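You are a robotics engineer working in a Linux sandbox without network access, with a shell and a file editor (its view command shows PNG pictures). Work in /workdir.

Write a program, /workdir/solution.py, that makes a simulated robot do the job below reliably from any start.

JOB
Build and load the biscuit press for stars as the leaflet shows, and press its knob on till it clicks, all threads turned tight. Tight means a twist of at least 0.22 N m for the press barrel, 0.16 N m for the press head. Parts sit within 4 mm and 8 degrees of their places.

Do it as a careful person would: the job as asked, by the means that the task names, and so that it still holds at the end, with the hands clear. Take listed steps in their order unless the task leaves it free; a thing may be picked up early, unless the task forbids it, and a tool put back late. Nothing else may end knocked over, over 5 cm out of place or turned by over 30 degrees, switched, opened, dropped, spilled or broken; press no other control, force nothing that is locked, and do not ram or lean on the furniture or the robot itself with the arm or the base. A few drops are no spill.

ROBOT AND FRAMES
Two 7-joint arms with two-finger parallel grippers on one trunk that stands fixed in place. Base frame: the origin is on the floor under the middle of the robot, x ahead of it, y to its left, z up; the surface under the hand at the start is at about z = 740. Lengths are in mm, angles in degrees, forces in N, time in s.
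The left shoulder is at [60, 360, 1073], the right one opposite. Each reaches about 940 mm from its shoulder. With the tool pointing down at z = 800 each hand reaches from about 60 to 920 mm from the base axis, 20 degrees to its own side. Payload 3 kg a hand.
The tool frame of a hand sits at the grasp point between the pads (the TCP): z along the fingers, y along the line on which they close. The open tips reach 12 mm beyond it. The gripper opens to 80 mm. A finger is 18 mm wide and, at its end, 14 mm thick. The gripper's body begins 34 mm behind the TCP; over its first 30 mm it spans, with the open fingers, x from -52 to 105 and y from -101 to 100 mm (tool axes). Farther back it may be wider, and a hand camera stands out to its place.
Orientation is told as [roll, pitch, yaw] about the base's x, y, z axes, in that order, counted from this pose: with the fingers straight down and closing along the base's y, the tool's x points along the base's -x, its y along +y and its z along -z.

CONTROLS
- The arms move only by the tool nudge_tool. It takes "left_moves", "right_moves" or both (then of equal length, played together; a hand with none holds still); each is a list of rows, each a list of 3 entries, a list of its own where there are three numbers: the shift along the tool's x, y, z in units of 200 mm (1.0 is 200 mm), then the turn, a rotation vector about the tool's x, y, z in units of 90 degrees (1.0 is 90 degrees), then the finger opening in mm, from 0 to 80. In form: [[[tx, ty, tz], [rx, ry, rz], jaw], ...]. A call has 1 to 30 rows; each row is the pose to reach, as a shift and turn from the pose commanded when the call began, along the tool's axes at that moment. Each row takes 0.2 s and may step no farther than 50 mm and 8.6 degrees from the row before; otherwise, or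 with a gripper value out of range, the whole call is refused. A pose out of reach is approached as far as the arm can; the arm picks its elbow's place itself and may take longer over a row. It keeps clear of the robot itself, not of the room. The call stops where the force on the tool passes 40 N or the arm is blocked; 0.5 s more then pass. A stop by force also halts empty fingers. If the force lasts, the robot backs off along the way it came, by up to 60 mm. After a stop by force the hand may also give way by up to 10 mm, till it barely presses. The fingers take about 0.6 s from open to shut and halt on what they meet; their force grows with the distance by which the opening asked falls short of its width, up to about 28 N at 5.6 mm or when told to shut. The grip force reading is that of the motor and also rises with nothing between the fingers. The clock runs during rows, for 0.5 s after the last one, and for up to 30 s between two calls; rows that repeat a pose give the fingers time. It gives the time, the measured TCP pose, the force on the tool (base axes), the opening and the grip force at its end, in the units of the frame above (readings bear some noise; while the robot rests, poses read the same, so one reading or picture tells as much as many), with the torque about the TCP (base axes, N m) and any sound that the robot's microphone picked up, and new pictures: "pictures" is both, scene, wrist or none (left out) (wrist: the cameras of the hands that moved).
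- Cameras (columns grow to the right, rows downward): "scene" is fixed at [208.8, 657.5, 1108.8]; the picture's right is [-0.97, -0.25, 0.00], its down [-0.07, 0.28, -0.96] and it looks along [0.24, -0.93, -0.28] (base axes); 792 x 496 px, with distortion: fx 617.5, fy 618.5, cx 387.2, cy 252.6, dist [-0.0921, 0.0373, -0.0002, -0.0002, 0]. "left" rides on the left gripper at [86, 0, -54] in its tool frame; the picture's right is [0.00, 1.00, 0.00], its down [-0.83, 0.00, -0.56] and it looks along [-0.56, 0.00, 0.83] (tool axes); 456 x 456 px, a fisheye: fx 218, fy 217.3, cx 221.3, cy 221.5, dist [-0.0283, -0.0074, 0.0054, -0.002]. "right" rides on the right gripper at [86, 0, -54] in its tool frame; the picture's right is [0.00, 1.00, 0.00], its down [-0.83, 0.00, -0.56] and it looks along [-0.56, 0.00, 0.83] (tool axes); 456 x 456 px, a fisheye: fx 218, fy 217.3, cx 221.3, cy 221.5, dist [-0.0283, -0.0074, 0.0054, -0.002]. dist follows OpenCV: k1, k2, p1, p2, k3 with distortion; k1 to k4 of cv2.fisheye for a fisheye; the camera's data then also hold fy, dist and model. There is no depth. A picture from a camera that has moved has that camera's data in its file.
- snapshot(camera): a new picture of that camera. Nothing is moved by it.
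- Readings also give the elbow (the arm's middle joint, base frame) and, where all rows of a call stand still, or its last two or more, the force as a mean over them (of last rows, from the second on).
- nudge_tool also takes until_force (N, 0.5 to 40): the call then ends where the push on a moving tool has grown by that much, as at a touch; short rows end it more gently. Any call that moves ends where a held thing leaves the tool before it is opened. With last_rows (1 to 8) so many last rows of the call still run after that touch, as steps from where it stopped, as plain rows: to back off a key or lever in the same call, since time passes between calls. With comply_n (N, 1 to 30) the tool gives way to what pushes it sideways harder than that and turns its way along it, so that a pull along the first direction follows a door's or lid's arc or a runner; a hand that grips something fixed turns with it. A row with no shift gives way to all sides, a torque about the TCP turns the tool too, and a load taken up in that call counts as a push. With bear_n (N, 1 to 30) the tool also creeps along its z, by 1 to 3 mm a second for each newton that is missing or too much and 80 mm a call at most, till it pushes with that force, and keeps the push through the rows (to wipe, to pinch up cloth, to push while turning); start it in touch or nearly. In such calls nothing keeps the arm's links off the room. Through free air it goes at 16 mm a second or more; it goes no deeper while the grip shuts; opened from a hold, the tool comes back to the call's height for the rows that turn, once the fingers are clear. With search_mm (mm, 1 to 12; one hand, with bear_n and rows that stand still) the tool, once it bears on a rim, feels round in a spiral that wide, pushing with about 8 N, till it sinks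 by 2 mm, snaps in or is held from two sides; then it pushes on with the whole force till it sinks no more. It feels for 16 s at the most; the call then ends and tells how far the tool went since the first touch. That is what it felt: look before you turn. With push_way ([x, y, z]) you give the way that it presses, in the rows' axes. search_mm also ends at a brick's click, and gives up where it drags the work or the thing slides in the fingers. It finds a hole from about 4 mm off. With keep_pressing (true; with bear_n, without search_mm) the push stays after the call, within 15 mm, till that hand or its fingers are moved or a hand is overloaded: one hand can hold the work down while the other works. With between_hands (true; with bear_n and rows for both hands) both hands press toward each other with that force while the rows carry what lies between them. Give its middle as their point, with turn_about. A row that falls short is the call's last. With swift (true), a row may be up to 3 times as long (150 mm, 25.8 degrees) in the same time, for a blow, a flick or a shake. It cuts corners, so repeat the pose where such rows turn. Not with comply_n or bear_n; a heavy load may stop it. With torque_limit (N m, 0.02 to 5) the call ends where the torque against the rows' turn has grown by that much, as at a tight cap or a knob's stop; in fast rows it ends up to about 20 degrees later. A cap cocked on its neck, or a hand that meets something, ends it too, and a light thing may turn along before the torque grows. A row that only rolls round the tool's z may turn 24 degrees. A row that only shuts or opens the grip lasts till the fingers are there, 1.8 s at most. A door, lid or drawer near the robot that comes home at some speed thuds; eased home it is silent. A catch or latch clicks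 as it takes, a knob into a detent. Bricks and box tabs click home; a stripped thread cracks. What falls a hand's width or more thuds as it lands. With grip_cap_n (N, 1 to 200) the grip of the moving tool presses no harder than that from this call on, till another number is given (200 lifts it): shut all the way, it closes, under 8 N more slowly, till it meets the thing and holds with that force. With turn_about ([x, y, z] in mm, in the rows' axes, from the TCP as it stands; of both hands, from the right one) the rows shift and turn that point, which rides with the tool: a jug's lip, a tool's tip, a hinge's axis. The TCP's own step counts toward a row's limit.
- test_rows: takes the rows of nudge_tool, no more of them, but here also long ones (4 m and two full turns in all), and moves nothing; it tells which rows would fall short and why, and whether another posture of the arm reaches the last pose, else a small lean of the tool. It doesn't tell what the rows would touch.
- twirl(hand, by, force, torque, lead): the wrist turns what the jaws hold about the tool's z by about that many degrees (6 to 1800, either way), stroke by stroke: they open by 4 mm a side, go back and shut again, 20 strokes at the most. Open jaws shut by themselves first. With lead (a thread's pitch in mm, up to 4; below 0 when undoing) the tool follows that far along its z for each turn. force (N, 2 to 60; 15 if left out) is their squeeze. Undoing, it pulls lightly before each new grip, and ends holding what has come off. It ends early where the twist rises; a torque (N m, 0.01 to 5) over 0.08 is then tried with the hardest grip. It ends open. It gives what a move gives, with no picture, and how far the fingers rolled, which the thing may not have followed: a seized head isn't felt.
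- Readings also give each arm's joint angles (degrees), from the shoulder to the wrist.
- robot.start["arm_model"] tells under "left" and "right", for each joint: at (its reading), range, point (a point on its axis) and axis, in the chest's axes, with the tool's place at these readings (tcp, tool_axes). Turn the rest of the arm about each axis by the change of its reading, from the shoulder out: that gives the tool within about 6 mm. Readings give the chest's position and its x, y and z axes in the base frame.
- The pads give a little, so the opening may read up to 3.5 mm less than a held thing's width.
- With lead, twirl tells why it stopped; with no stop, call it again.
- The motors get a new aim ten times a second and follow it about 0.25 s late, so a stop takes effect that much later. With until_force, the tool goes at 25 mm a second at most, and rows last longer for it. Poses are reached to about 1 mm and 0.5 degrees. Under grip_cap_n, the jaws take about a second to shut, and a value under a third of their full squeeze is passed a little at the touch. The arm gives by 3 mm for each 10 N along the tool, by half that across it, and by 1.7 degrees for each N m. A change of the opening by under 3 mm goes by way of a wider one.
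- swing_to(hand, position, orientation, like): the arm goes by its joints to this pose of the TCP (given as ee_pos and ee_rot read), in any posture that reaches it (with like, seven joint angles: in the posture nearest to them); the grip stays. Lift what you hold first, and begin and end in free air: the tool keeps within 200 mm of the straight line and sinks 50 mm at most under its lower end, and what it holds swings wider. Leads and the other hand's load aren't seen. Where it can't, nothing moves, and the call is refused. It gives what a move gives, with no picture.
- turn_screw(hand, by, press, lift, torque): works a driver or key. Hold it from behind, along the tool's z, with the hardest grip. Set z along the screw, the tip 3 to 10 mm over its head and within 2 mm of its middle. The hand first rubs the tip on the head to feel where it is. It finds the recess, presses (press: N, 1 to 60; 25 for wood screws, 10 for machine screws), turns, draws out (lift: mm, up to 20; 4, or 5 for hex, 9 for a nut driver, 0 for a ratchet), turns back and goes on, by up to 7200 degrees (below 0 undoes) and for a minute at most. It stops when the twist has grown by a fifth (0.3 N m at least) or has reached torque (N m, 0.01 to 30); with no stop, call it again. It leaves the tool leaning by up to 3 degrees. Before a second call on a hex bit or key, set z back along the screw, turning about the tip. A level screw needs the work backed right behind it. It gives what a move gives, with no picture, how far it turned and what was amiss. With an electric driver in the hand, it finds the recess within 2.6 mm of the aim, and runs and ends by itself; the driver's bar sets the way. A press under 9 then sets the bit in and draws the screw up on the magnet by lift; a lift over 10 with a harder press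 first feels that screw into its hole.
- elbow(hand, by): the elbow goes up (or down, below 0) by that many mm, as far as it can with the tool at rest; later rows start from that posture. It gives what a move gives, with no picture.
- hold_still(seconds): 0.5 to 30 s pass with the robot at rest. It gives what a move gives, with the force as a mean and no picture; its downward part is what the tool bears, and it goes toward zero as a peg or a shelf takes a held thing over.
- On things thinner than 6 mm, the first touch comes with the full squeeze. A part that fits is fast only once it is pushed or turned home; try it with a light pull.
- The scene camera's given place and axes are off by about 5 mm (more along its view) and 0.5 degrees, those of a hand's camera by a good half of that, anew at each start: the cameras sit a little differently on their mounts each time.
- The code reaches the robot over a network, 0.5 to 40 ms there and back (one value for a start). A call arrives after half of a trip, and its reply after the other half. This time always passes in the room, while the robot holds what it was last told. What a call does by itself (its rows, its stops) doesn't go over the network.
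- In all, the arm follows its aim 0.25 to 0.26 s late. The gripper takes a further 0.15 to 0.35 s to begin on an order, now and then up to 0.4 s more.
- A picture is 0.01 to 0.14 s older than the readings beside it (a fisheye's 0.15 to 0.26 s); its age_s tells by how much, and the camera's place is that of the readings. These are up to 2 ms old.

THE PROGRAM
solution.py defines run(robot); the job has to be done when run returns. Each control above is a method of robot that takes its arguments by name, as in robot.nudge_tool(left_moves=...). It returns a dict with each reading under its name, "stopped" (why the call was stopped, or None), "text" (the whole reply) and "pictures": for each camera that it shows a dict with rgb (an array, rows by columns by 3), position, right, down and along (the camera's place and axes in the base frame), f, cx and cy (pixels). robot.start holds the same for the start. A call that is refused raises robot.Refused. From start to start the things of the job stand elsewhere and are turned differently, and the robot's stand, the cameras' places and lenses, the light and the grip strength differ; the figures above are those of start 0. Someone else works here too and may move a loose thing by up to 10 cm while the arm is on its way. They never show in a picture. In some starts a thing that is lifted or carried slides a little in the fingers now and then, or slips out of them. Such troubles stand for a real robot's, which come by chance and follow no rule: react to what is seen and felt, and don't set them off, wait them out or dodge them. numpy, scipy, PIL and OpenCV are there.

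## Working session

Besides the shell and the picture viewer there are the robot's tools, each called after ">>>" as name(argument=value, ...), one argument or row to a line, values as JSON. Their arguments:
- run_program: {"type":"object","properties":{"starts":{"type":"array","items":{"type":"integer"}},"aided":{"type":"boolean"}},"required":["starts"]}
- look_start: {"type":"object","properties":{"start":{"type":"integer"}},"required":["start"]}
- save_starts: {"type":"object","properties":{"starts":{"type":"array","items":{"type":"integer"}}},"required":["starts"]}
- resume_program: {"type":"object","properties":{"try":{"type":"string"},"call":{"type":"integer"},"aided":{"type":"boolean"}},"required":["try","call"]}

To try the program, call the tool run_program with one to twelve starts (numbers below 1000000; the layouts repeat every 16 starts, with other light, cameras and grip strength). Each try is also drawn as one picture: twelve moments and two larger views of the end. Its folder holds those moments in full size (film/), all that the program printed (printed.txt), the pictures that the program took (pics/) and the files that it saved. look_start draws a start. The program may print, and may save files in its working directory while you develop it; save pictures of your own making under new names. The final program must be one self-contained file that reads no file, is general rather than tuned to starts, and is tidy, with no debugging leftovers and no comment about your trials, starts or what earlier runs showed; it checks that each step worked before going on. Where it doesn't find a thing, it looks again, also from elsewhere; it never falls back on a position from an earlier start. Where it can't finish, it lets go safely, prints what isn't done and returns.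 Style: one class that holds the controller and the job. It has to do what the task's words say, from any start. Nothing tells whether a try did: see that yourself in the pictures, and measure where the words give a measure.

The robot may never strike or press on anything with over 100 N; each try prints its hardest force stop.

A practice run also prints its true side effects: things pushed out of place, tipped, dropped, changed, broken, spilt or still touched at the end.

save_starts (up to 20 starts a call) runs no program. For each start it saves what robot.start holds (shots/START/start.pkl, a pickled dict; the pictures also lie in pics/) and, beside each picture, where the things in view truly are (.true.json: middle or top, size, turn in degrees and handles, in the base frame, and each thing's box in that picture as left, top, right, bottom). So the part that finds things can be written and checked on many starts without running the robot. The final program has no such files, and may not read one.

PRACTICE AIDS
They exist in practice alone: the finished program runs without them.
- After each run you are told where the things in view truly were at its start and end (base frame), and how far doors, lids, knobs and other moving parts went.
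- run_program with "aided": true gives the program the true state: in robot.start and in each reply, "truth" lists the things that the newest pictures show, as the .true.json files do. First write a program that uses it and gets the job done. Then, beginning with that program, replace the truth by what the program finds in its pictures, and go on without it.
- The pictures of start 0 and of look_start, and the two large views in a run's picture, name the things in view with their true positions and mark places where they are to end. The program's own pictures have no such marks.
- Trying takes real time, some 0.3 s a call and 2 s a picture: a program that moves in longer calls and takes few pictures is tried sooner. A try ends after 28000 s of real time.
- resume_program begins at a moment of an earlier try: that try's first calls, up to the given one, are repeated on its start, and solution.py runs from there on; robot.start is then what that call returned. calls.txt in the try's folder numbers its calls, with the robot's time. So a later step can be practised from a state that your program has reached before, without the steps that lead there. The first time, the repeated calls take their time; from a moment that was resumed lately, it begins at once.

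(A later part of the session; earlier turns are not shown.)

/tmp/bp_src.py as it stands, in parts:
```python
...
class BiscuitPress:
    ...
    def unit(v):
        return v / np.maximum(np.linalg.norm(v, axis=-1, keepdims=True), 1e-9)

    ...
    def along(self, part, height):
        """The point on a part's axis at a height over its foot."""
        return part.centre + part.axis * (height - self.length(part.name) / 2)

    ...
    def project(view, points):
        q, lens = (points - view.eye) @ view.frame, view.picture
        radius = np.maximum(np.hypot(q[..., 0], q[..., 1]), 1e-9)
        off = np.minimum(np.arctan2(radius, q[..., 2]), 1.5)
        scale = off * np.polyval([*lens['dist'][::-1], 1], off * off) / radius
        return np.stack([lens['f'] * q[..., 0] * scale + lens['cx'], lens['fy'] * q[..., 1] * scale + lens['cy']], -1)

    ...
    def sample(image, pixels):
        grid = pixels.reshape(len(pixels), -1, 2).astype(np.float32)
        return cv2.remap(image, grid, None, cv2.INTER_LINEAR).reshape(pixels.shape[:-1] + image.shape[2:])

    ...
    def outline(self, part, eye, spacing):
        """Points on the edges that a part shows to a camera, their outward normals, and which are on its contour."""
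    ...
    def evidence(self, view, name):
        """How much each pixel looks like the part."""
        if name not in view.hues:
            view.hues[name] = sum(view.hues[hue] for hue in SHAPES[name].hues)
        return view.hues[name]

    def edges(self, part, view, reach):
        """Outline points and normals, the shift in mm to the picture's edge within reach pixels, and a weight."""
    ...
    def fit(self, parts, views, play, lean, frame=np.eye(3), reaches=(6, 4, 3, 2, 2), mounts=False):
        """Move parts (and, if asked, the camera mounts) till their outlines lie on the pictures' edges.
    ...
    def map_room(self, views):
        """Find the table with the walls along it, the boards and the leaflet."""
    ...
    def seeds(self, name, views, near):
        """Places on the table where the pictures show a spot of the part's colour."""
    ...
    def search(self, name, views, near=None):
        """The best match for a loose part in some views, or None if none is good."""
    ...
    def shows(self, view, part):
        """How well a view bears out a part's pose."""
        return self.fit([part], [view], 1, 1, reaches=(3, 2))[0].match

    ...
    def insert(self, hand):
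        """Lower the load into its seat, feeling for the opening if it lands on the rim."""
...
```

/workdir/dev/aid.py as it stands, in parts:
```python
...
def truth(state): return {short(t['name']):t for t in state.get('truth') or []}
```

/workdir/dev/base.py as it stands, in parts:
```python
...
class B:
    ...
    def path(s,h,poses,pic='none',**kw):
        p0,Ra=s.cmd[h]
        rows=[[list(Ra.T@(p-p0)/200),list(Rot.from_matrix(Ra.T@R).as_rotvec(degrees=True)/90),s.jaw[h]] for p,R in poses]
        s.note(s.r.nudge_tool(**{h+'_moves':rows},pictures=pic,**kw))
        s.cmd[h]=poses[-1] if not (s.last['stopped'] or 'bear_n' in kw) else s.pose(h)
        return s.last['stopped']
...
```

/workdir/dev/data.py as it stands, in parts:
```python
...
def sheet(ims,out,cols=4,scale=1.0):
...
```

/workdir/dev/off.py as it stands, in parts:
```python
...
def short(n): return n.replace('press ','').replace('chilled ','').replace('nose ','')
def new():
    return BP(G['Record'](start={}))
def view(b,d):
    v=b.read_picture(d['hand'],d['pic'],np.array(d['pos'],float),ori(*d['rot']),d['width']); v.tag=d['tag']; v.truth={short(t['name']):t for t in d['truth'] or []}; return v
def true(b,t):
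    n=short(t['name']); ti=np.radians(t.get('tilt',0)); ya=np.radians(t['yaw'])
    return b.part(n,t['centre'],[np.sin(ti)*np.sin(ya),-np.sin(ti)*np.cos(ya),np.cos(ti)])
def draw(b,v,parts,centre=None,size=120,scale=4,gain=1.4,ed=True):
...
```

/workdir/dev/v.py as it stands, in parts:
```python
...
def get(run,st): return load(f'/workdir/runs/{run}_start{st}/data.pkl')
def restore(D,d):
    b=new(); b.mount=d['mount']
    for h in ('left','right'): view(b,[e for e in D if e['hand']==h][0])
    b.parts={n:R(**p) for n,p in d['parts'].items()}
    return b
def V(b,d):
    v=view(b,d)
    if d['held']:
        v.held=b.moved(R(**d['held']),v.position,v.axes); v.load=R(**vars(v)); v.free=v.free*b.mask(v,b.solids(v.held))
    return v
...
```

View /tmp/o.png

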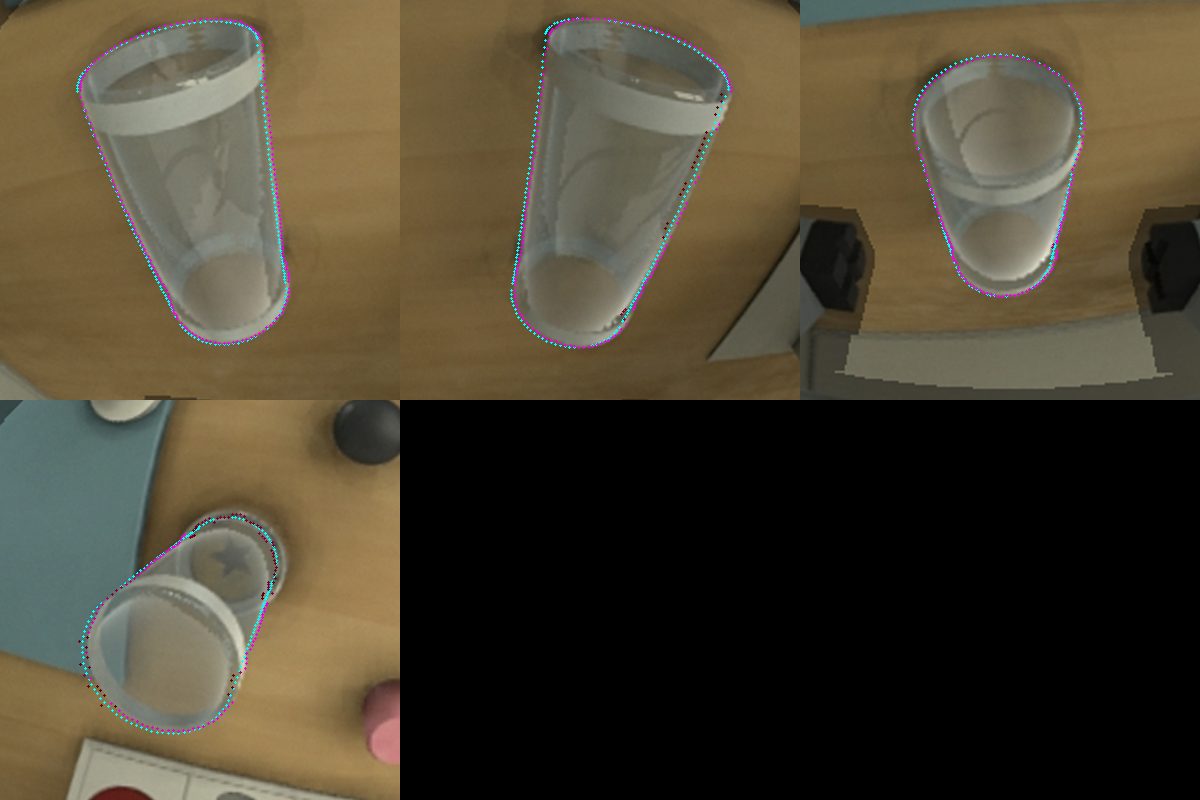

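```bash
cd /workdir && cat > /tmp/a.py <<'EOF'
import sys; sys.path.insert(0,'/workdir/dev')
from v import *
D=get('027',2)
ims=[]
for n in (93,95,97,109,166,168):
    d=[d for d in D if d['n']==n][0]; b=restore(D,d); v=V(b,d)
    c=b.project(v,np.array(v.truth['barrel']['centre'],float)); size=200; scale=3
    M=np.array([[scale,0,(size/2-c[0])*scale],[0,scale,(size/2-c[1])*scale]])
    ims.append(cv2.warpAffine(np.clip(v.picture['rgb']*1.6,0,255).astype(np.uint8),M,(size*scale,size*scale),flags=cv2.INTER_CUBIC))
    print(v.truth['barrel'])
sheet(ims,'/tmp/o2.png',3)
EOF
python3 /tmp/a.py
```

```text
{'name': 'press barrel', 'centre': [884.0, -426.0, 765.0], 'size': [50.0, 50.0, 110.0], 'yaw': 84.0, 'tilt': 90, 'foot_top_z': [740.0, 790.0]}
{'name': 'press barrel', 'centre': [884.0, -426.0, 765.0], 'size': [50.0, 50.0, 110.0], 'yaw': 84.0, 'tilt': 90, 'foot_top_z': [740.0, 790.0]}
{'name': 'press barrel', 'centre': [884.0, -426.0, 765.0], 'size': [50.0, 50.0, 110.0], 'yaw': 84.0, 'tilt': 90, 'foot_top_z': [740.0, 790.0]}
{'name': 'press barrel', 'centre': [883.0, -426.0, 797.0], 'size': [50.0, 50.0, 110.0], 'yaw': 84.0, 'tilt': 90, 'foot_top_z': [772.0, 822.0]}
{'name': 'press barrel', 'centre': [602.0, -63.0, 795.0], 'size': [50.0, 50.0, 110.0], 'yaw': -155.0, 'tilt': 180, 'foot_top_z': [740.0, 850.0]}
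{'name': 'press barrel', 'centre': [602.0, -63.0, 795.0], 'size': [50.0, 50.0, 110.0], 'yaw': -155.0, 'tilt': 180, 'foot_top_z': [740.0, 850.0]}
```

View /tmp/o2.png

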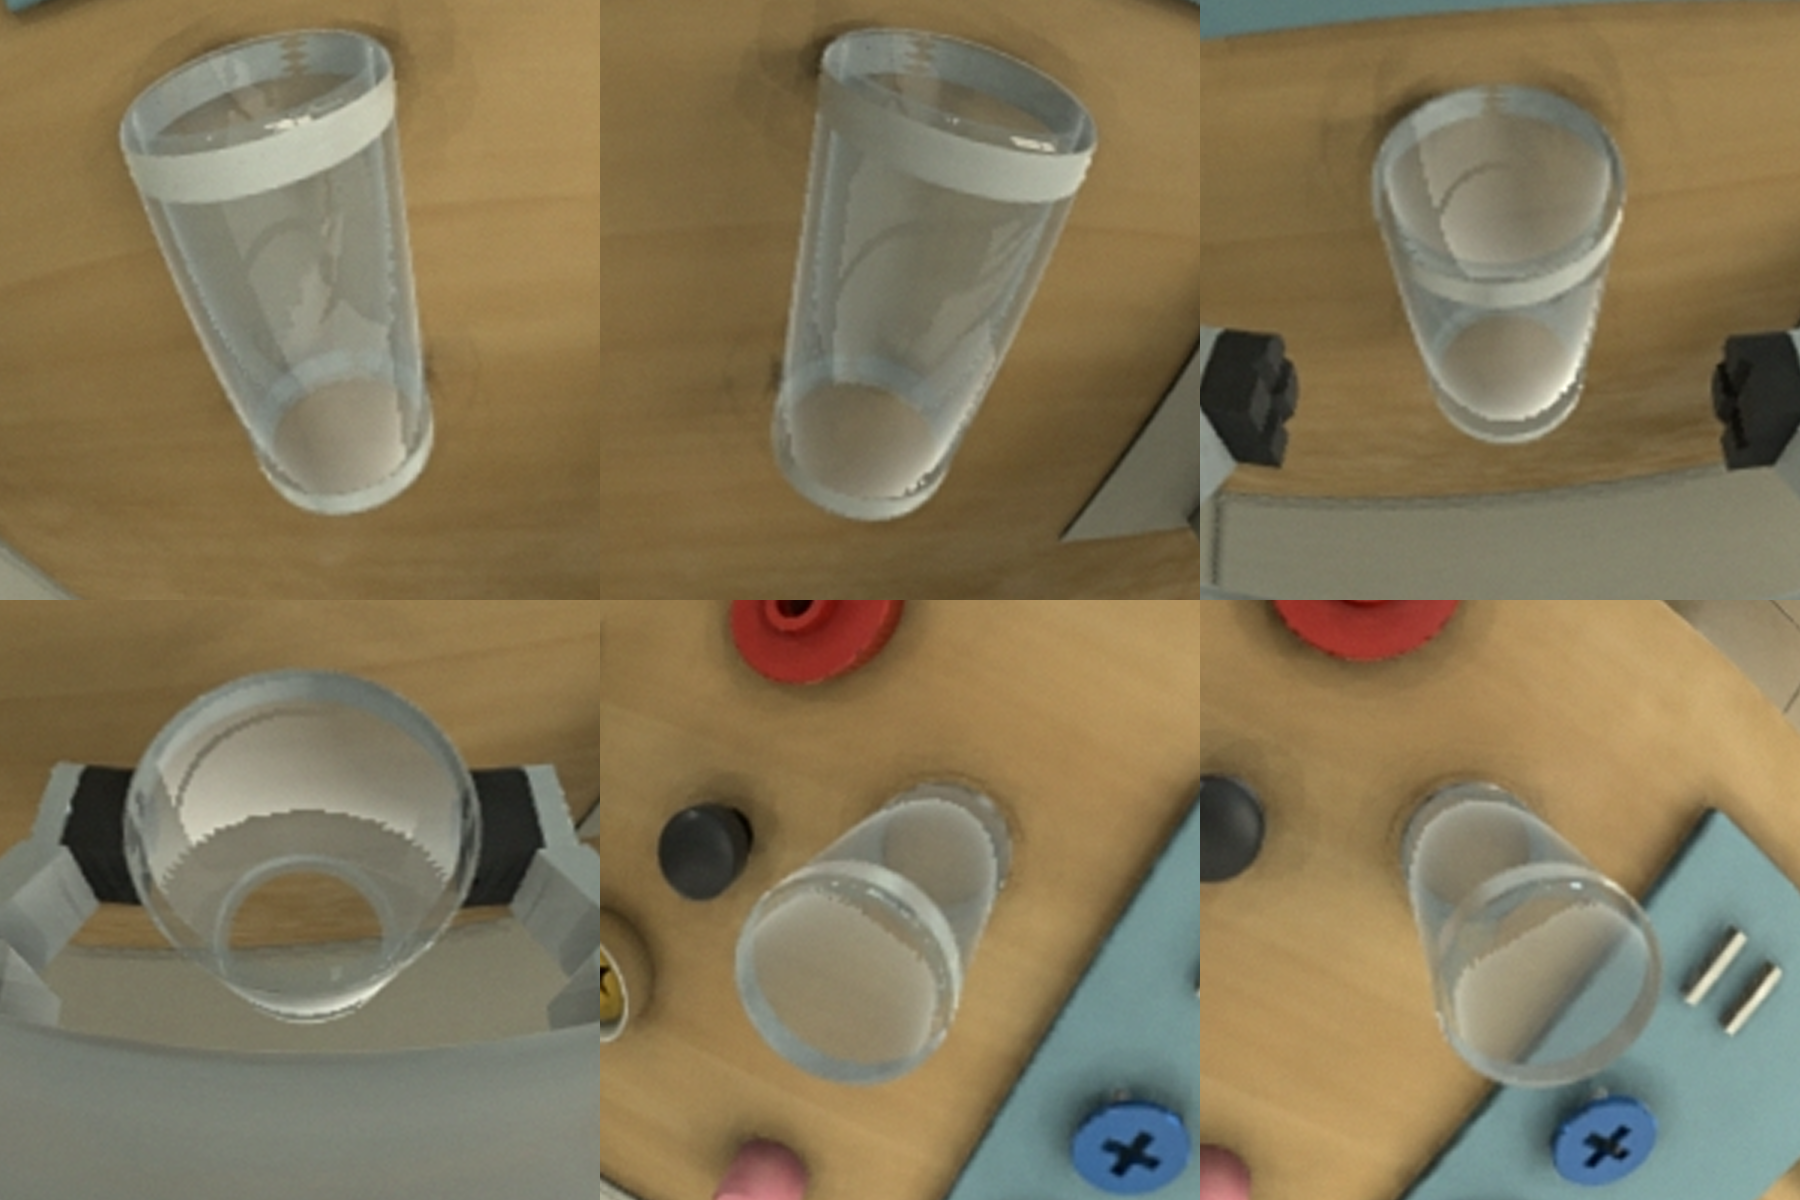

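```bash
cd /workdir && cat > /tmp/a.py <<'EOF'
import sys; sys.path.insert(0,'/workdir/dev')
from v import *
ims=[]
for run,st in (('027',2),('027',4),('027',3),('027',5),('026',0),('018',9),('018',2)):
    D=get(run,st)
    c=[]
    for d in D:
        if 'held' in d and d['held']: continue
        T={short(t['name']):t for t in d['truth'] or []}
        if 'barrel' not in T or T['barrel']['centre'][2]>806: continue
        dist=np.linalg.norm(np.array(d['pic']['position'])-T['barrel']['centre'])
        if dist<230: c.append((dist,d))
    for dist,d in sorted(c,key=lambda e:e[0])[:4]:
        if 'mount' in d and 'parts' in d: b=restore(D,d)
        else:
            b=new()
            for h in ('left','right'): view(b,[e for e in D if e['hand']==h][0])
        v=view(b,d); p=true(b,v.truth['barrel'])
        p=b.fit([p],[v],1.5,1.5,reaches=(4,3,2))[0]
        near=b.unit(np.cross(np.cross(p.axis,v.eye-p.centre),p.axis)); side=np.cross(p.axis,near)
        az=np.radians(np.linspace(-75,75,90)); h=np.arange(120,-10,-0.2)
        P=b.along(p,0)+h[:,None,None]*p.axis+25*(np.cos(az)[:,None]*near+np.sin(az)[:,None]*side)
        im=np.clip(b.sample(v.picture['rgb'].astype(np.float32),b.project(v,P))*1.6,0,255).astype(np.uint8).copy()
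        for k in range(0,111,10): im[int((120-k)*5),:6]=(255,0,0)
        cv2.putText(im,'%d t%d'%(st,v.truth['barrel']['tilt']),(8,330),0,0.5,(255,255,0),1)
        ims.append(im)
cv2.imwrite('/tmp/o.png',np.concatenate(ims[:20],1)[...,::-1]); print(len(ims))
EOF
python3 /tmp/a.py
```

```text
25
```

View /tmp/o.png

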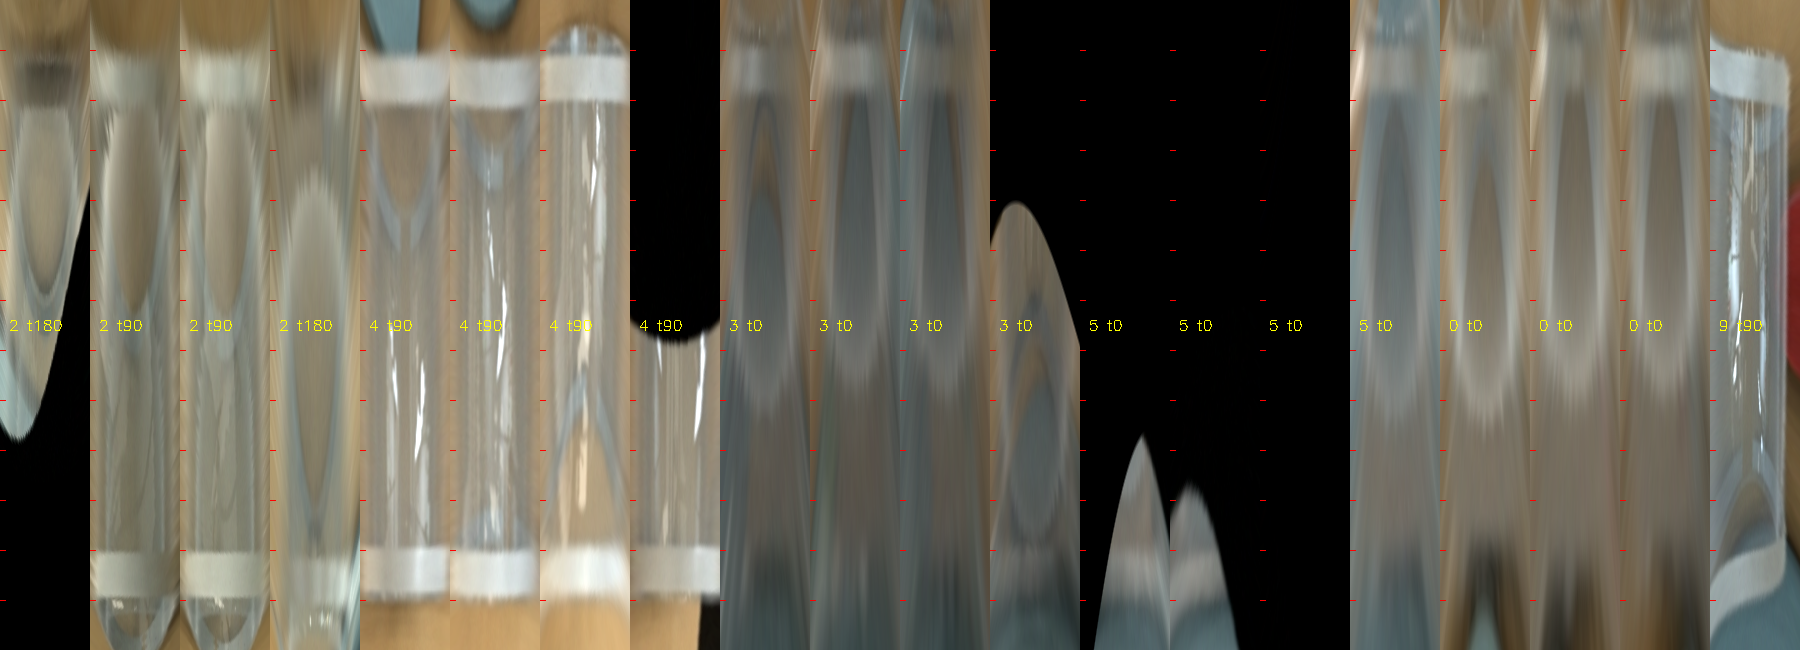

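```bash
cd /workdir && python3 dev/v.py 027 1 88 119:@star_disc 149:@star_disc && cp /tmp/o.png /tmp/o1.png && python3 dev/v.py 027 5 349 351 353 355 357 359 && python3 - <<'EOF'
import sys; sys.path.insert(0,'/workdir/dev')
from v import *
D=get('027',5)
for d in D[-16:-10]: print(d['n'],d['pos'],d['rot'],[t for t in d['truth'] if 'head' in t['name']],d['parts'].get('head'))
D=get('027',1)
for d in D:
    if d['n'] in (88,119,149): print(d['n'],d['pos'],d['rot'],d['width'],d['parts']['star disc'])
EOF
sed -n '86,104p' runs/027_start1/calls.txt | tr '\n' ';'
```

```text
345 [625.6, 57.2, 985.3] [-0.1, 0.1, 32.7] [{'name': 'press head', 'centre': [650.0, -214.0, 763.0], 'size': [58.0, 58.0, 26.0], 'yaw': 137.0, 'tilt': 0, 'foot_top_z': [750.0, 776.0]}] None
347 [675.3, -16.1, 987.5] [-0.1, 0.1, 32.7] [{'name': 'press head', 'centre': [650.0, -214.0, 763.0], 'size': [58.0, 58.0, 26.0], 'yaw': 137.0, 'tilt': 0, 'foot_top_z': [750.0, 776.0]}] None
349 [648.8, -253.7, 922.7] [0.2, 0.0, 6.1] [{'name': 'press head', 'centre': [650.0, -214.0, 763.0], 'size': [58.0, 58.0, 26.0], 'yaw': 137.0, 'tilt': 0, 'foot_top_z': [750.0, 776.0]}] {'name': 'head', 'centre': array([ 626.77, -302.4 ,  757.69]), 'axis': array([-0.01, -0.21,  0.98]), 'support': np.float64(110.35589315338814), 'match': np.float64(0.3911719912662841)}
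351 [655.1, -344.8, 927.9] [0.1, 0.0, 5.7] [{'name': 'press head', 'centre': [650.0, -214.0, 763.0], 'size': [58.0, 58.0, 26.0], 'yaw': 137.0, 'tilt': 0, 'foot_top_z': [750.0, 776.0]}] {'name': 'head', 'centre': array([ 626.77, -302.4 ,  757.69]), 'axis': array([-0.01, -0.21,  0.98]), 'support': np.float64(110.35589315338814), 'match': np.float64(0.3911719912662841)}
353 [664.7, -162.6, 828.6] [0.0, 0.0, 14.0] [{'name': 'press head', 'centre': [650.0, -214.0, 763.0], 'size': [58.0, 58.0, 26.0], 'yaw': 137.0, 'tilt': 0, 'foot_top_z': [750.0, 776.0]}] {'name': 'head', 'centre': array([ 650.85, -212.89,  762.24]), 'axis': array([0.03, 0.02, 1.  ]), 'support': np.float64(88.9158961833506), 'match': np.float64(0.3375553155686614)}
355 [686.8, -250.0, 831.2] [0.0, 0.0, 14.0] [{'name': 'press head', 'centre': [650.0, -214.0, 763.0], 'size': [58.0, 58.0, 26.0], 'yaw': 137.0, 'tilt': 0, 'foot_top_z': [750.0, 776.0]}] {'name': 'head', 'centre': array([ 650.85, -212.89,  762.24]), 'axis': array([0.03, 0.02, 1.  ]), 'support': np.float64(88.9158961833506), 'match': np.float64(0.3375553155686614)}
88 [444.2, 206.8, 835.4] [-0.3, 0.1, 46.6] 71.2 {'name': 'star disc', 'centre': array([446.66, 246.67, 761.  ]), 'axis': array([0., 0., 1.])}
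119 [443.6, 208.6, 838.1] [0.0, -0.2, 46.5] 71.1 {'name': 'star disc', 'centre': array([446.63, 246.77, 761.  ]), 'axis': array([0., 0., 1.])}
149 [440.3, 205.3, 837.3] [0.2, -0.1, 46.2] 71.2 {'name': 'star disc', 'centre': array([446.49, 246.72, 761.  ]), 'axis': array([0., 0., 1.])}
86 179.2 s nudge_tool;87 180.6 s nudge_tool;88 181.3 s nudge_tool;89 182.2 s nudge_tool;90 183.0 s nudge_tool;91 183.7 s nudge_tool;92 184.4 s nudge_tool;93 185.1 s nudge_tool;94 185.9 s nudge_tool;95 186.6 s nudge_tool;96 187.3 s nudge_tool;97 188.1 s nudge_tool;98 188.8 s nudge_tool;99 189.5 s nudge_tool;100 191.2 s nudge_tool;101 192.5 s nudge_tool;102 193.3 s nudge_tool;103 195.4 s nudge_tool;104 196.2 s nudge_tool;
```

View /tmp/o1.png

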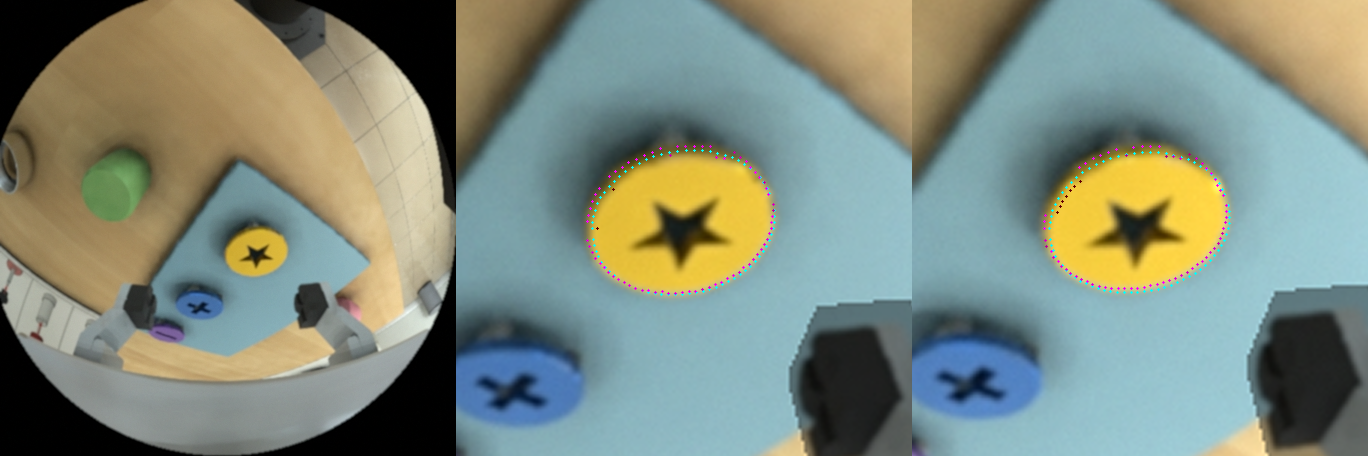

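View /tmp/o.png

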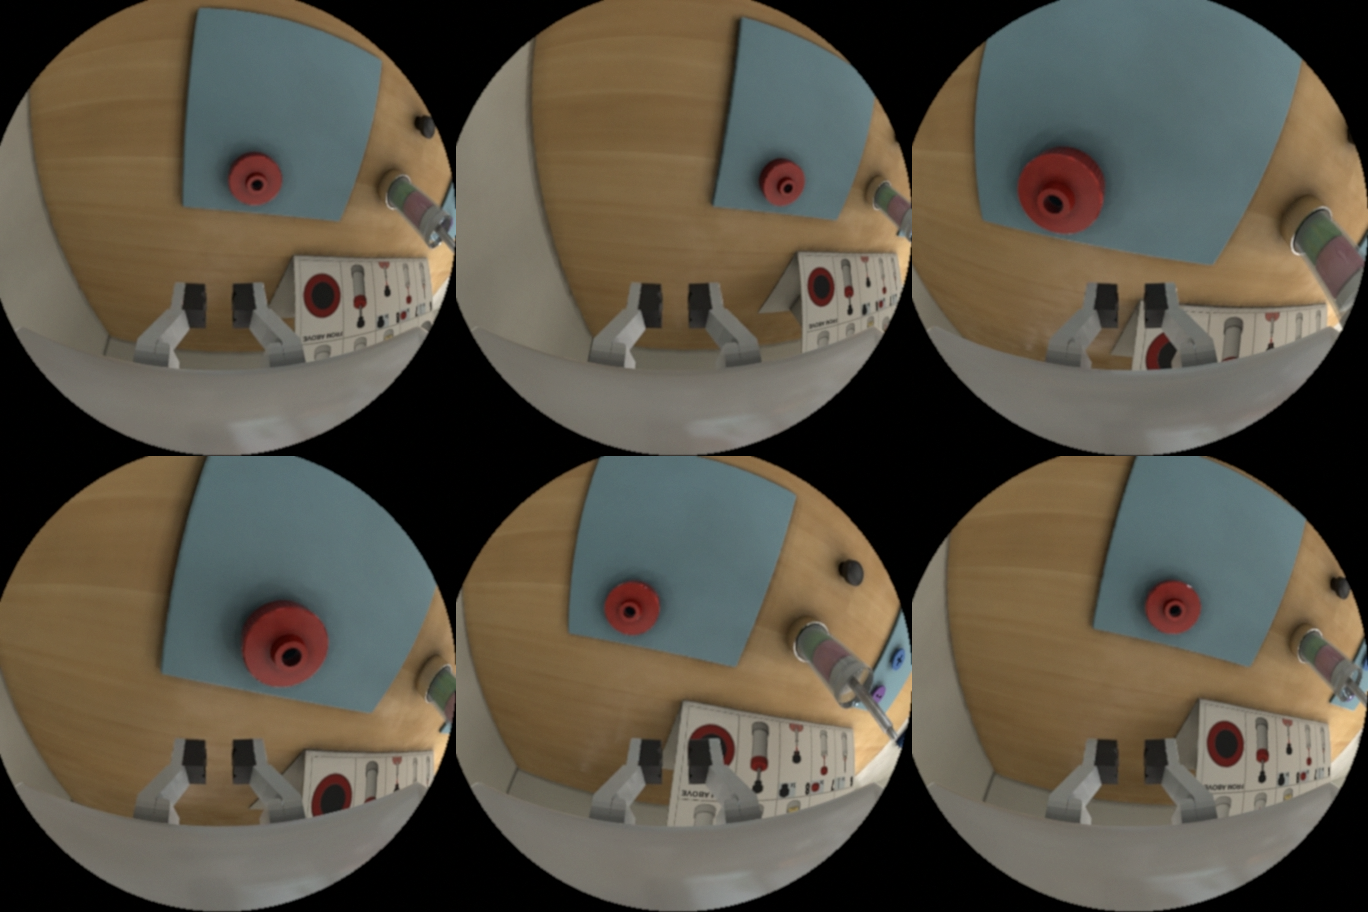

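```bash
cd /workdir && cat > /tmp/a.py <<'EOF'
import sys; sys.path.insert(0,'/workdir/dev')
from v import *
D=get('027',5)
ds=[d for d in D if d['n'] in (353,355)]
b=restore(D,ds[0]); S=[view(b,d) for d in D[:8]]; b.map_room(S)
vs=[V(b,d) for d in ds]; t=true(b,vs[0].truth['head'])
print(b.wood)
p=b.fit([t],vs,3,3)[0]; print(p, [b.shows(v,p) for v in vs])
print(b.seeds('head',vs,t.centre)); print(b.search('head',vs,t.centre))
ims=[draw(b,v,[p],size=152,scale=3) for v in vs]
ims+=[(np.dstack([b.evidence(vs[0],'head'),vs[0].hues['pink'],vs[0].hues['teal']])*255).astype(np.uint8)]
for v in vs:
    e=b.edges(p,v,2); print(np.round(np.percentile(e.weight,[10,50,90]),2),np.percentile(e.shift/e.pixel,[10,50,90]))
    u=b.project(v,b.along(p,18)+[20,0,0]).round().astype(int); c=v.rgb[u[1],u[0]]; print(c,np.log((c[0]+4)/(c[1]+4))-b.wood['right'][0],np.log((c[1]+4)/(c[2]+4))-b.wood['right'][1])
sheet(ims,'/tmp/o.png',3)
EOF
python3 /tmp/a.py
```

```text
{'left': array([0.21, 0.39], dtype=float32), 'right': array([0.22, 0.39], dtype=float32)}
namespace(name='head', centre=array([ 650.8 , -213.03,  762.3 ]), axis=array([ 0.01, -0.01,  1.  ]), support=np.float64(97.53269200425416), match=np.float64(0.37803368993896963)) [np.float64(0.5147820631459675), np.float64(0.27271144793684454)]
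[[ 648. -216.]]
None
[0.21 0.74 1.  ] [-0.56 -0.04  0.33]
[81.91 35.34 32.59] 0.56283146 -0.32201526
[0.2  0.23 1.  ] [-0.82 -0.04  0.64]
[95.03 48.78 45.09] 0.41122305 -0.3219992
```

View /tmp/o.png

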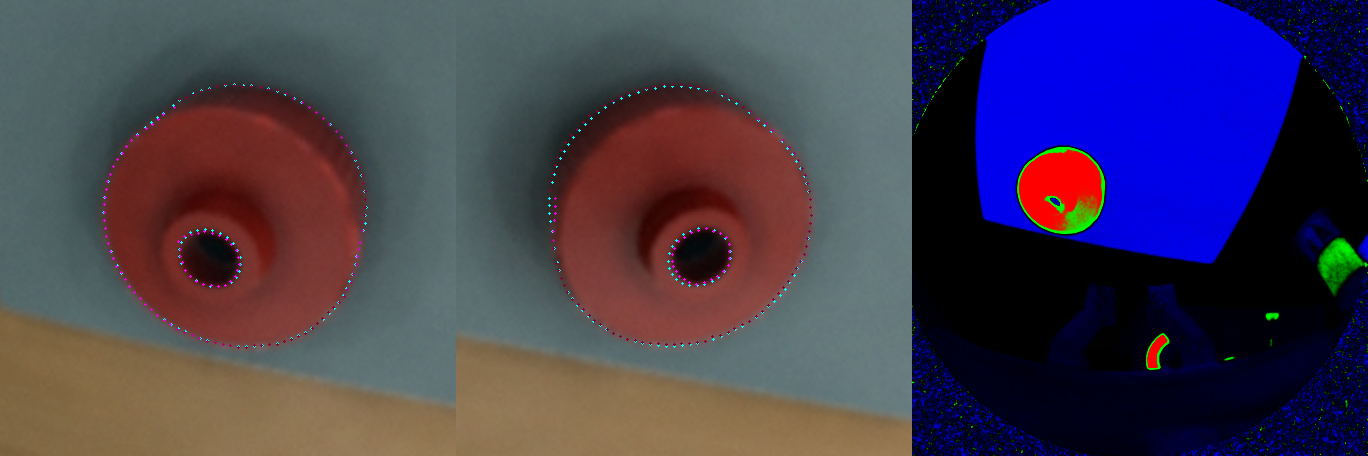

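```bash
cd /workdir && cat > /tmp/a.py <<'EOF'
import sys; sys.path.insert(0,'/workdir/dev')
from v import *
for run,st in [('026',0)]+[('027',k) for k in range(1,7)]:
    D=get(run,st); b=restore(D,D[-1]); acc={}
    for d in D[:18]:
        v=V(b,d); log=np.log(v.rgb+4); hue=np.dstack([log[...,0]-log[...,1],log[...,1]-log[...,2]])-b.wood[v.hand]
        for n in ('head','pink dough','green dough','star disc'):
            if n not in v.truth: continue
            p=true(b,v.truth[n])
            if np.linalg.norm(p.centre-v.eye)>400: continue
            m=np.zeros(v.free.shape,np.uint8); cv2.fillConvexPoly(m,cv2.convexHull(b.project(v,b.outline(p,v.eye,3)[0]).round().astype(np.int32)),1)
            m=(cv2.erode(m,np.ones((7,7)))>0)&(v.free>0)
            acc.setdefault(n,[]).append(np.c_[hue[m],b.evidence(v,n)[m]])
    print(st,' | '.join('%s %s %s e%.2f'%(n[:5],np.percentile(np.concatenate(a)[:,0],[5,50,95]),np.percentile(np.concatenate(a)[:,1],[5,50,95]),np.concatenate(a)[:,2].mean()) for n,a in sorted(acc.items()) if n in('head','pink dough')),[round(np.concatenate(acc[n])[:,2].mean(),2) for n in ('green dough','star disc')])
EOF
python3 /tmp/a.py
```

```text
0 head [0.5  0.83 1.16] [-0.32 -0.24 -0.12] e0.95 | pink  [0.19 0.22 0.29] [-0.45 -0.42 -0.36] e1.00 [np.float32(1.0), np.float32(0.89)]
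1 head [0.66 0.81 1.09] [-0.29 -0.23 -0.13] e0.99 | pink  [0.16 0.21 0.25] [-0.44 -0.42 -0.39] e1.00 [np.float32(1.0), np.float32(0.7)]
2 head [0.47 0.8  1.14] [-0.31 -0.24  0.01] e0.94 | pink  [0.19 0.23 0.28] [-0.44 -0.41 -0.32] e1.00 [np.float32(1.0), np.float32(0.89)]
3 head [0.45 0.83 1.13] [-0.36 -0.26 -0.18] e0.92 | pink  [0.21 0.23 0.29] [-0.43 -0.4  -0.34] e1.00 [np.float32(1.0), np.float32(0.82)]
4 head [0.73 0.85 1.11] [-0.27 -0.21 -0.15] e1.00 | pink  [0.15 0.2  0.25] [-0.51 -0.43 -0.4 ] e1.00 [np.float32(1.0), np.float32(0.91)]
5 head [0.49 0.84 1.14] [-0.3  -0.21 -0.06] e0.95 | pink  [0.17 0.21 0.25] [-0.44 -0.41 -0.38] e1.00 [np.float32(1.0), np.float32(0.9)]
6 head [0.45 0.82 1.12] [-0.36 -0.26 -0.2 ] e0.91 | pink  [0.19 0.23 0.28] [-0.43 -0.41 -0.36] e1.00 [np.float32(1.0), np.float32(0.9)]
```

```bash
cd /workdir && for s in 3 4 5; do echo == $s; grep -E 'add |lifted|load exp|lower|!!|Trying|plan_pick' runs/027_start$s/printed.txt | cut -c1-135 | sed 's/aim err.*//; s/^ *//'; done
```

```text
== 3
49    96 add STAR DISC
55   114   plan_pick right c48 az220 slant0 w71
Trying again: the fingers did not get hold of the star disc
73   138 add STAR DISC
85   156   plan_pick right c46 az220 slant0 w71
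Trying again: the fingers did not get hold of the star disc
103   181 add STAR DISC
115   200   plan_pick right c46 az220 slant0 w71
Trying again: the fingers did not get hold of the star disc
134   226 add STAR DISC
146   246   plan_pick right c46 az220 slant0 w71
lifted load [0.4 0.4 0.3] t0/0 w47.6 28.5
load expected [-0.1  1.5 -0.4] t0/0 seen [ 0.5 -0.6  0.1] t2/0 m0.32 diff [ 2.2 -0.3 -0.5]
173   285   lower foot 21.8 
182   297 add BARREL
186   302   plan_pick right c6 az190 slant0 w72
lifted load [ 0.8 -0.  -0.7] t0/0 w49.8 27.9
load expected [ 0.9 -0.2 -0.3] t0/0 seen [ 0.9 -0.6 -1. ] t1/0 m0.44 diff [ 0.2 -0.3  0.7]
208   332   lower foot 19.8 
load expected [-2.   2.3 -1. ] t0/1 seen [ 0.2 -0.4  0.1] t1/1 m0.54 diff [ 4.   0.1 -1.1]
load expected [-2.1  1.6 -0.7] t0/1 seen [ 0.5 -1.2  0.4] t0/1 m0.54 diff [ 4.   0.1 -1.1]
310   489 add GREEN DOUGH
317   502   plan_pick left c13 az170 slant0 w63
lifted load [-0.   0.3 -0.3] t0/0 w40.2 27.9
load expected [ 0.7 -0.4  0.4] t0/0 seen [ 1.2 -0.3 -0.6] t1/0 m0.55 diff [-0.3  0.5  1. ]
334   538   lower foot 100.5 
!! 336 heard: thud
343   549 add PINK DOUGH
348   557   plan_pick left c20 az250 slant15 w63
lifted load [ 0.5  0.7 -0. ] t0/0 w40.1 27.6
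load expected [ 0.7 -0.5  0.2] t0/0 seen [ 0.8  0.1 -0.5] t1/0 m0.47 diff [0.1 0.6 0.7]
371   602   lower foot 102.6 
380   613 add PISTON
386   623   plan_pick right c14 az220 slant15 w34
lifted load [ 0.2 -0.4 -0.3] t0/0 w10.8 27.5
load expected [-0.4  0.1 -0.5] t0/0 seen [-9.2 -7.5 -1.9] t15/0 m0.57 diff [10.9 -0.1  4.4]
404   668   lower foot 93.7 
413   680 add HEAD
418   687   plan_pick right c68 az200 slant45 w80
lifted load [ 0.4 -0.3 -0.1] t0/0 w57.3 27.8
load expected [ 0.7 -0.1 -0.7] t1/1 seen [ 1.  -1.4 -0.9] t1/1 m0.65 diff [ 0.7 -0.7  0.9]
443   754   lower foot 117.9 
518   899 add KNOB
527   918   plan_pick right c46 az280 slant-75 w58
lifted load [ 0.6 -1.3  0.4] t71/69 w34.9 27.6
Trying again: the right arm was stopped: stopped in row 7 (right hand): the arm was blocked; the commanded pose is now the measured one
load expected [-0.2 -0.9 -0.6] t13/11 seen [ 0.  -1.1  0.6] t12/11 m0.54 diff [-1.  -0.3 -0.6]
load expected [-1.4  0.2  0.2] t70/68 seen [ 0.7 -0.2  0.2] t70/68 m0.24 diff [-2.2 -0.3  0.2]
555   972 add KNOB
564   988   plan_pick left c45 az190 slant-60 w58
lifted load [ 1.9  0.6 -1.2] t65/68 w34.8 27.3
load expected [ 0.5 -1.8  1.2] t0/3 seen [ 0.2 -0.8  0.8] t6/3 m0.30 diff [ 0.8  0.1 -0.7]
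586  1034   lower foot 192.2 
593  1040   lower foot 192.3 
597  1043   lower foot 192.2 
603  1048   lower foot 192.3 
610  1054   lower foot 192.2 
617  1060   lower foot 192.1 
!! 624 heard: snap
624  1067   lower foot 180.3 
== 4
50    97 add STAR DISC
57   117   plan_pick right c44 az230 slant0 w71
lifted load [-1.  -0.6 -0.5] t0/0 w47.8 30.1
load expected [-1.2 -0.8 -0.4] t0/0 seen [-2.7 -1.7  1.2] t0/0 m0.53 diff [ 1.8  0.  -1.6]
80   157   lower foot 21.6 
89   167 add BARREL
93   174   plan_pick right c28 az280 slant-45 w72
lifted load [-1.1  0.6 -0.3] t90/90 w49.0 30.3
load expected [-1.1  1.3  0.9] t0/1 seen [-1.2  0.9  0.5] t2/1 m0.30 diff [ 0.6 -0.  -0. ]
114   227   lower foot 21.8 
load expected [ 0.7 -0.2 -0.3] t0/0 seen [-0.5  0.9 -1. ] t0/0 m0.43 diff [-1.1  0.3  0.7]
load expected [ 0.9 -0.4 -0.9] t0/0 seen [-0.3  0.6 -1.2] t0/0 m0.42 diff [-1.   0.4  0.3]
231   402 add GREEN DOUGH
237   414   plan_pick right c18 az260 slant0 w63
lifted load [-0.  -0.7 -0.3] t0/0 w40.0 29.8
load expected [-0.2 -0.8 -0.2] t0/0 seen [-0.2 -1.   0.1] t1/0 m0.70 diff [ 0.2 -0.1 -0.3]
260   470   lower foot 100.4 
!! 262 heard: thud
269   481 add PINK DOUGH
275   492   plan_pick left c19 az170 slant15 w63
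lifted load [-0.7  0.  -0.3] t0/0 w40.1 30.0
load expected [-0.1  0.5 -0. ] t0/0 seen [-0.1 -0.9  0.4] t2/0 m0.66 diff [-1.3 -0.2 -0.7]
295   534   lower foot 102.5 
304   547 add PISTON
310   558   plan_pick right c11 az210 slant0 w34
lifted load [-1.4 -1.3 -0.2] t0/0 w11.1 30.7
load expected [-1.6 -1.5 -0.2] t0/0 seen [-2.1 -1.8 -1.9] t4/0 m0.18 diff [ 0.5 -0.   1.7]
332   602   lower foot 93.9 
341   613 add HEAD
346   622   plan_pick right c70 az180 slant45 w80
lifted load [-1.7 -0.3  0. ] t0/1 w57.0 29.8
load expected [ 1.  -1.6  0.6] t0/1 seen [-1.   0.5 -0.8] t10/1 m0.48 diff [-3.   0.2 -1.1]
371   674   lower foot 124.3 
376   679   lower foot 123.0 
383   685   lower foot 124.2 
387   688   lower foot 124.2 
392   692   lower foot 123.8 
399   698   lower foot 123.9 
406   705   lower foot 122.8 
413   711   lower foot 118.5 
553   930 add KNOB
562   949   plan_pick right c20 az230 slant0 w58
lifted load [-0.4 -1.1 -0.3] t0/0 w34.5 30.2
load expected [-1.5 -0.2  0.2] t0/0 seen [-2.3 -1.   1.1] t2/0 m0.46 diff [ 1.  -0.3 -0.9]
!! 578 heard: snap
578   994   lower foot 179.1 
== 5
48    92 add STAR DISC
54   112   plan_pick right c48 az230 slant0 w71
lifted load [-0.1 -0.  -0.6] t0/0 w47.9 31.2
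load expected [-0.3 -0.3 -1. ] t0/0 seen [-0.1 -0.1  0.6] t0/0 m0.28 diff [-0.1 -0.2 -1.6]
79   149   lower foot 22.3 
88   162 add BARREL
92   167   plan_pick right c7 az200 slant0 w72
lifted load [ 0.1  0.6 -0.3] t0/0 w49.2 31.3
load expected [0.4 0.2 0.4] t0/0 seen [ 0.7  0.9 -1.1] t1/0 m0.44 diff [-0.6  0.5  1.5]
113   198   lower foot 20.1 
load expected [-1.   0.6 -1.2] t0/0 seen [ 0.5  1.2 -0.1] t1/0 m0.48 diff [ 1.5 -0.7 -1. ]
load expected [-1.2  0.6 -0.4] t0/1 seen [1.  1.  1.3] t2/1 m0.38 diff [ 2.1 -0.5 -1.6]
211   350 add GREEN DOUGH
218   362   plan_pick left c13 az190 slant0 w63
lifted load [-0.4 -0.4 -0.8] t0/0 w39.7 30.4
load expected [-0.1  0.4  0.1] t0/0 seen [ 0.7 -0.4 -0.3] t2/0 m0.74 diff [-1.1 -0.3  0.4]
239   401   lower foot 100.2 
248   412 add PINK DOUGH
253   420   plan_pick left c21 az260 slant15 w63
lifted load [0.4 0.3 0.1] t0/0 w39.9 30.5
load expected [-0.4 -0.2  0. ] t0/0 seen [-1.2  0.3 -0.6] t2/0 m0.59 diff [0.8 0.  0.9]
273   460   lower foot 102.0 
282   471 add PISTON
289   483   plan_pick right c12 az190 slant0 w34
lifted load [ 0.6 -0.2 -0.6] t0/0 w10.8 31.5
load expected [1.1 0.4 0. ] t0/0 seen [-9.3 -5.6 -1.4] t15/0 m0.42 diff [12.1  0.   1.4]
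311   523   lower foot 93.4 
320   534 add HEAD
324   541   plan_pick right c73 az270 slant60 w80
lifted load [ 0.4  0.4 -0.3] t17/17 w56.9 31.0
!! 341 stopped in row 12 (right hand): the held thing left the tool; the commanded pose is now the measured one
Trying again: the head slipped out of the fingers
343   577 add HEAD
line 1336, in run | line 1257, in work | line 1249, in attempt | line 1170, in add | line 1146, in fetch | line 741, in locate | raise 
```

```bash
cd /workdir && python3 dev/v.py 027 5 299:held:200 303:held:200 104:held:200 106:held:200 67:held:200 72:held:200
```

```text
(no output)
```

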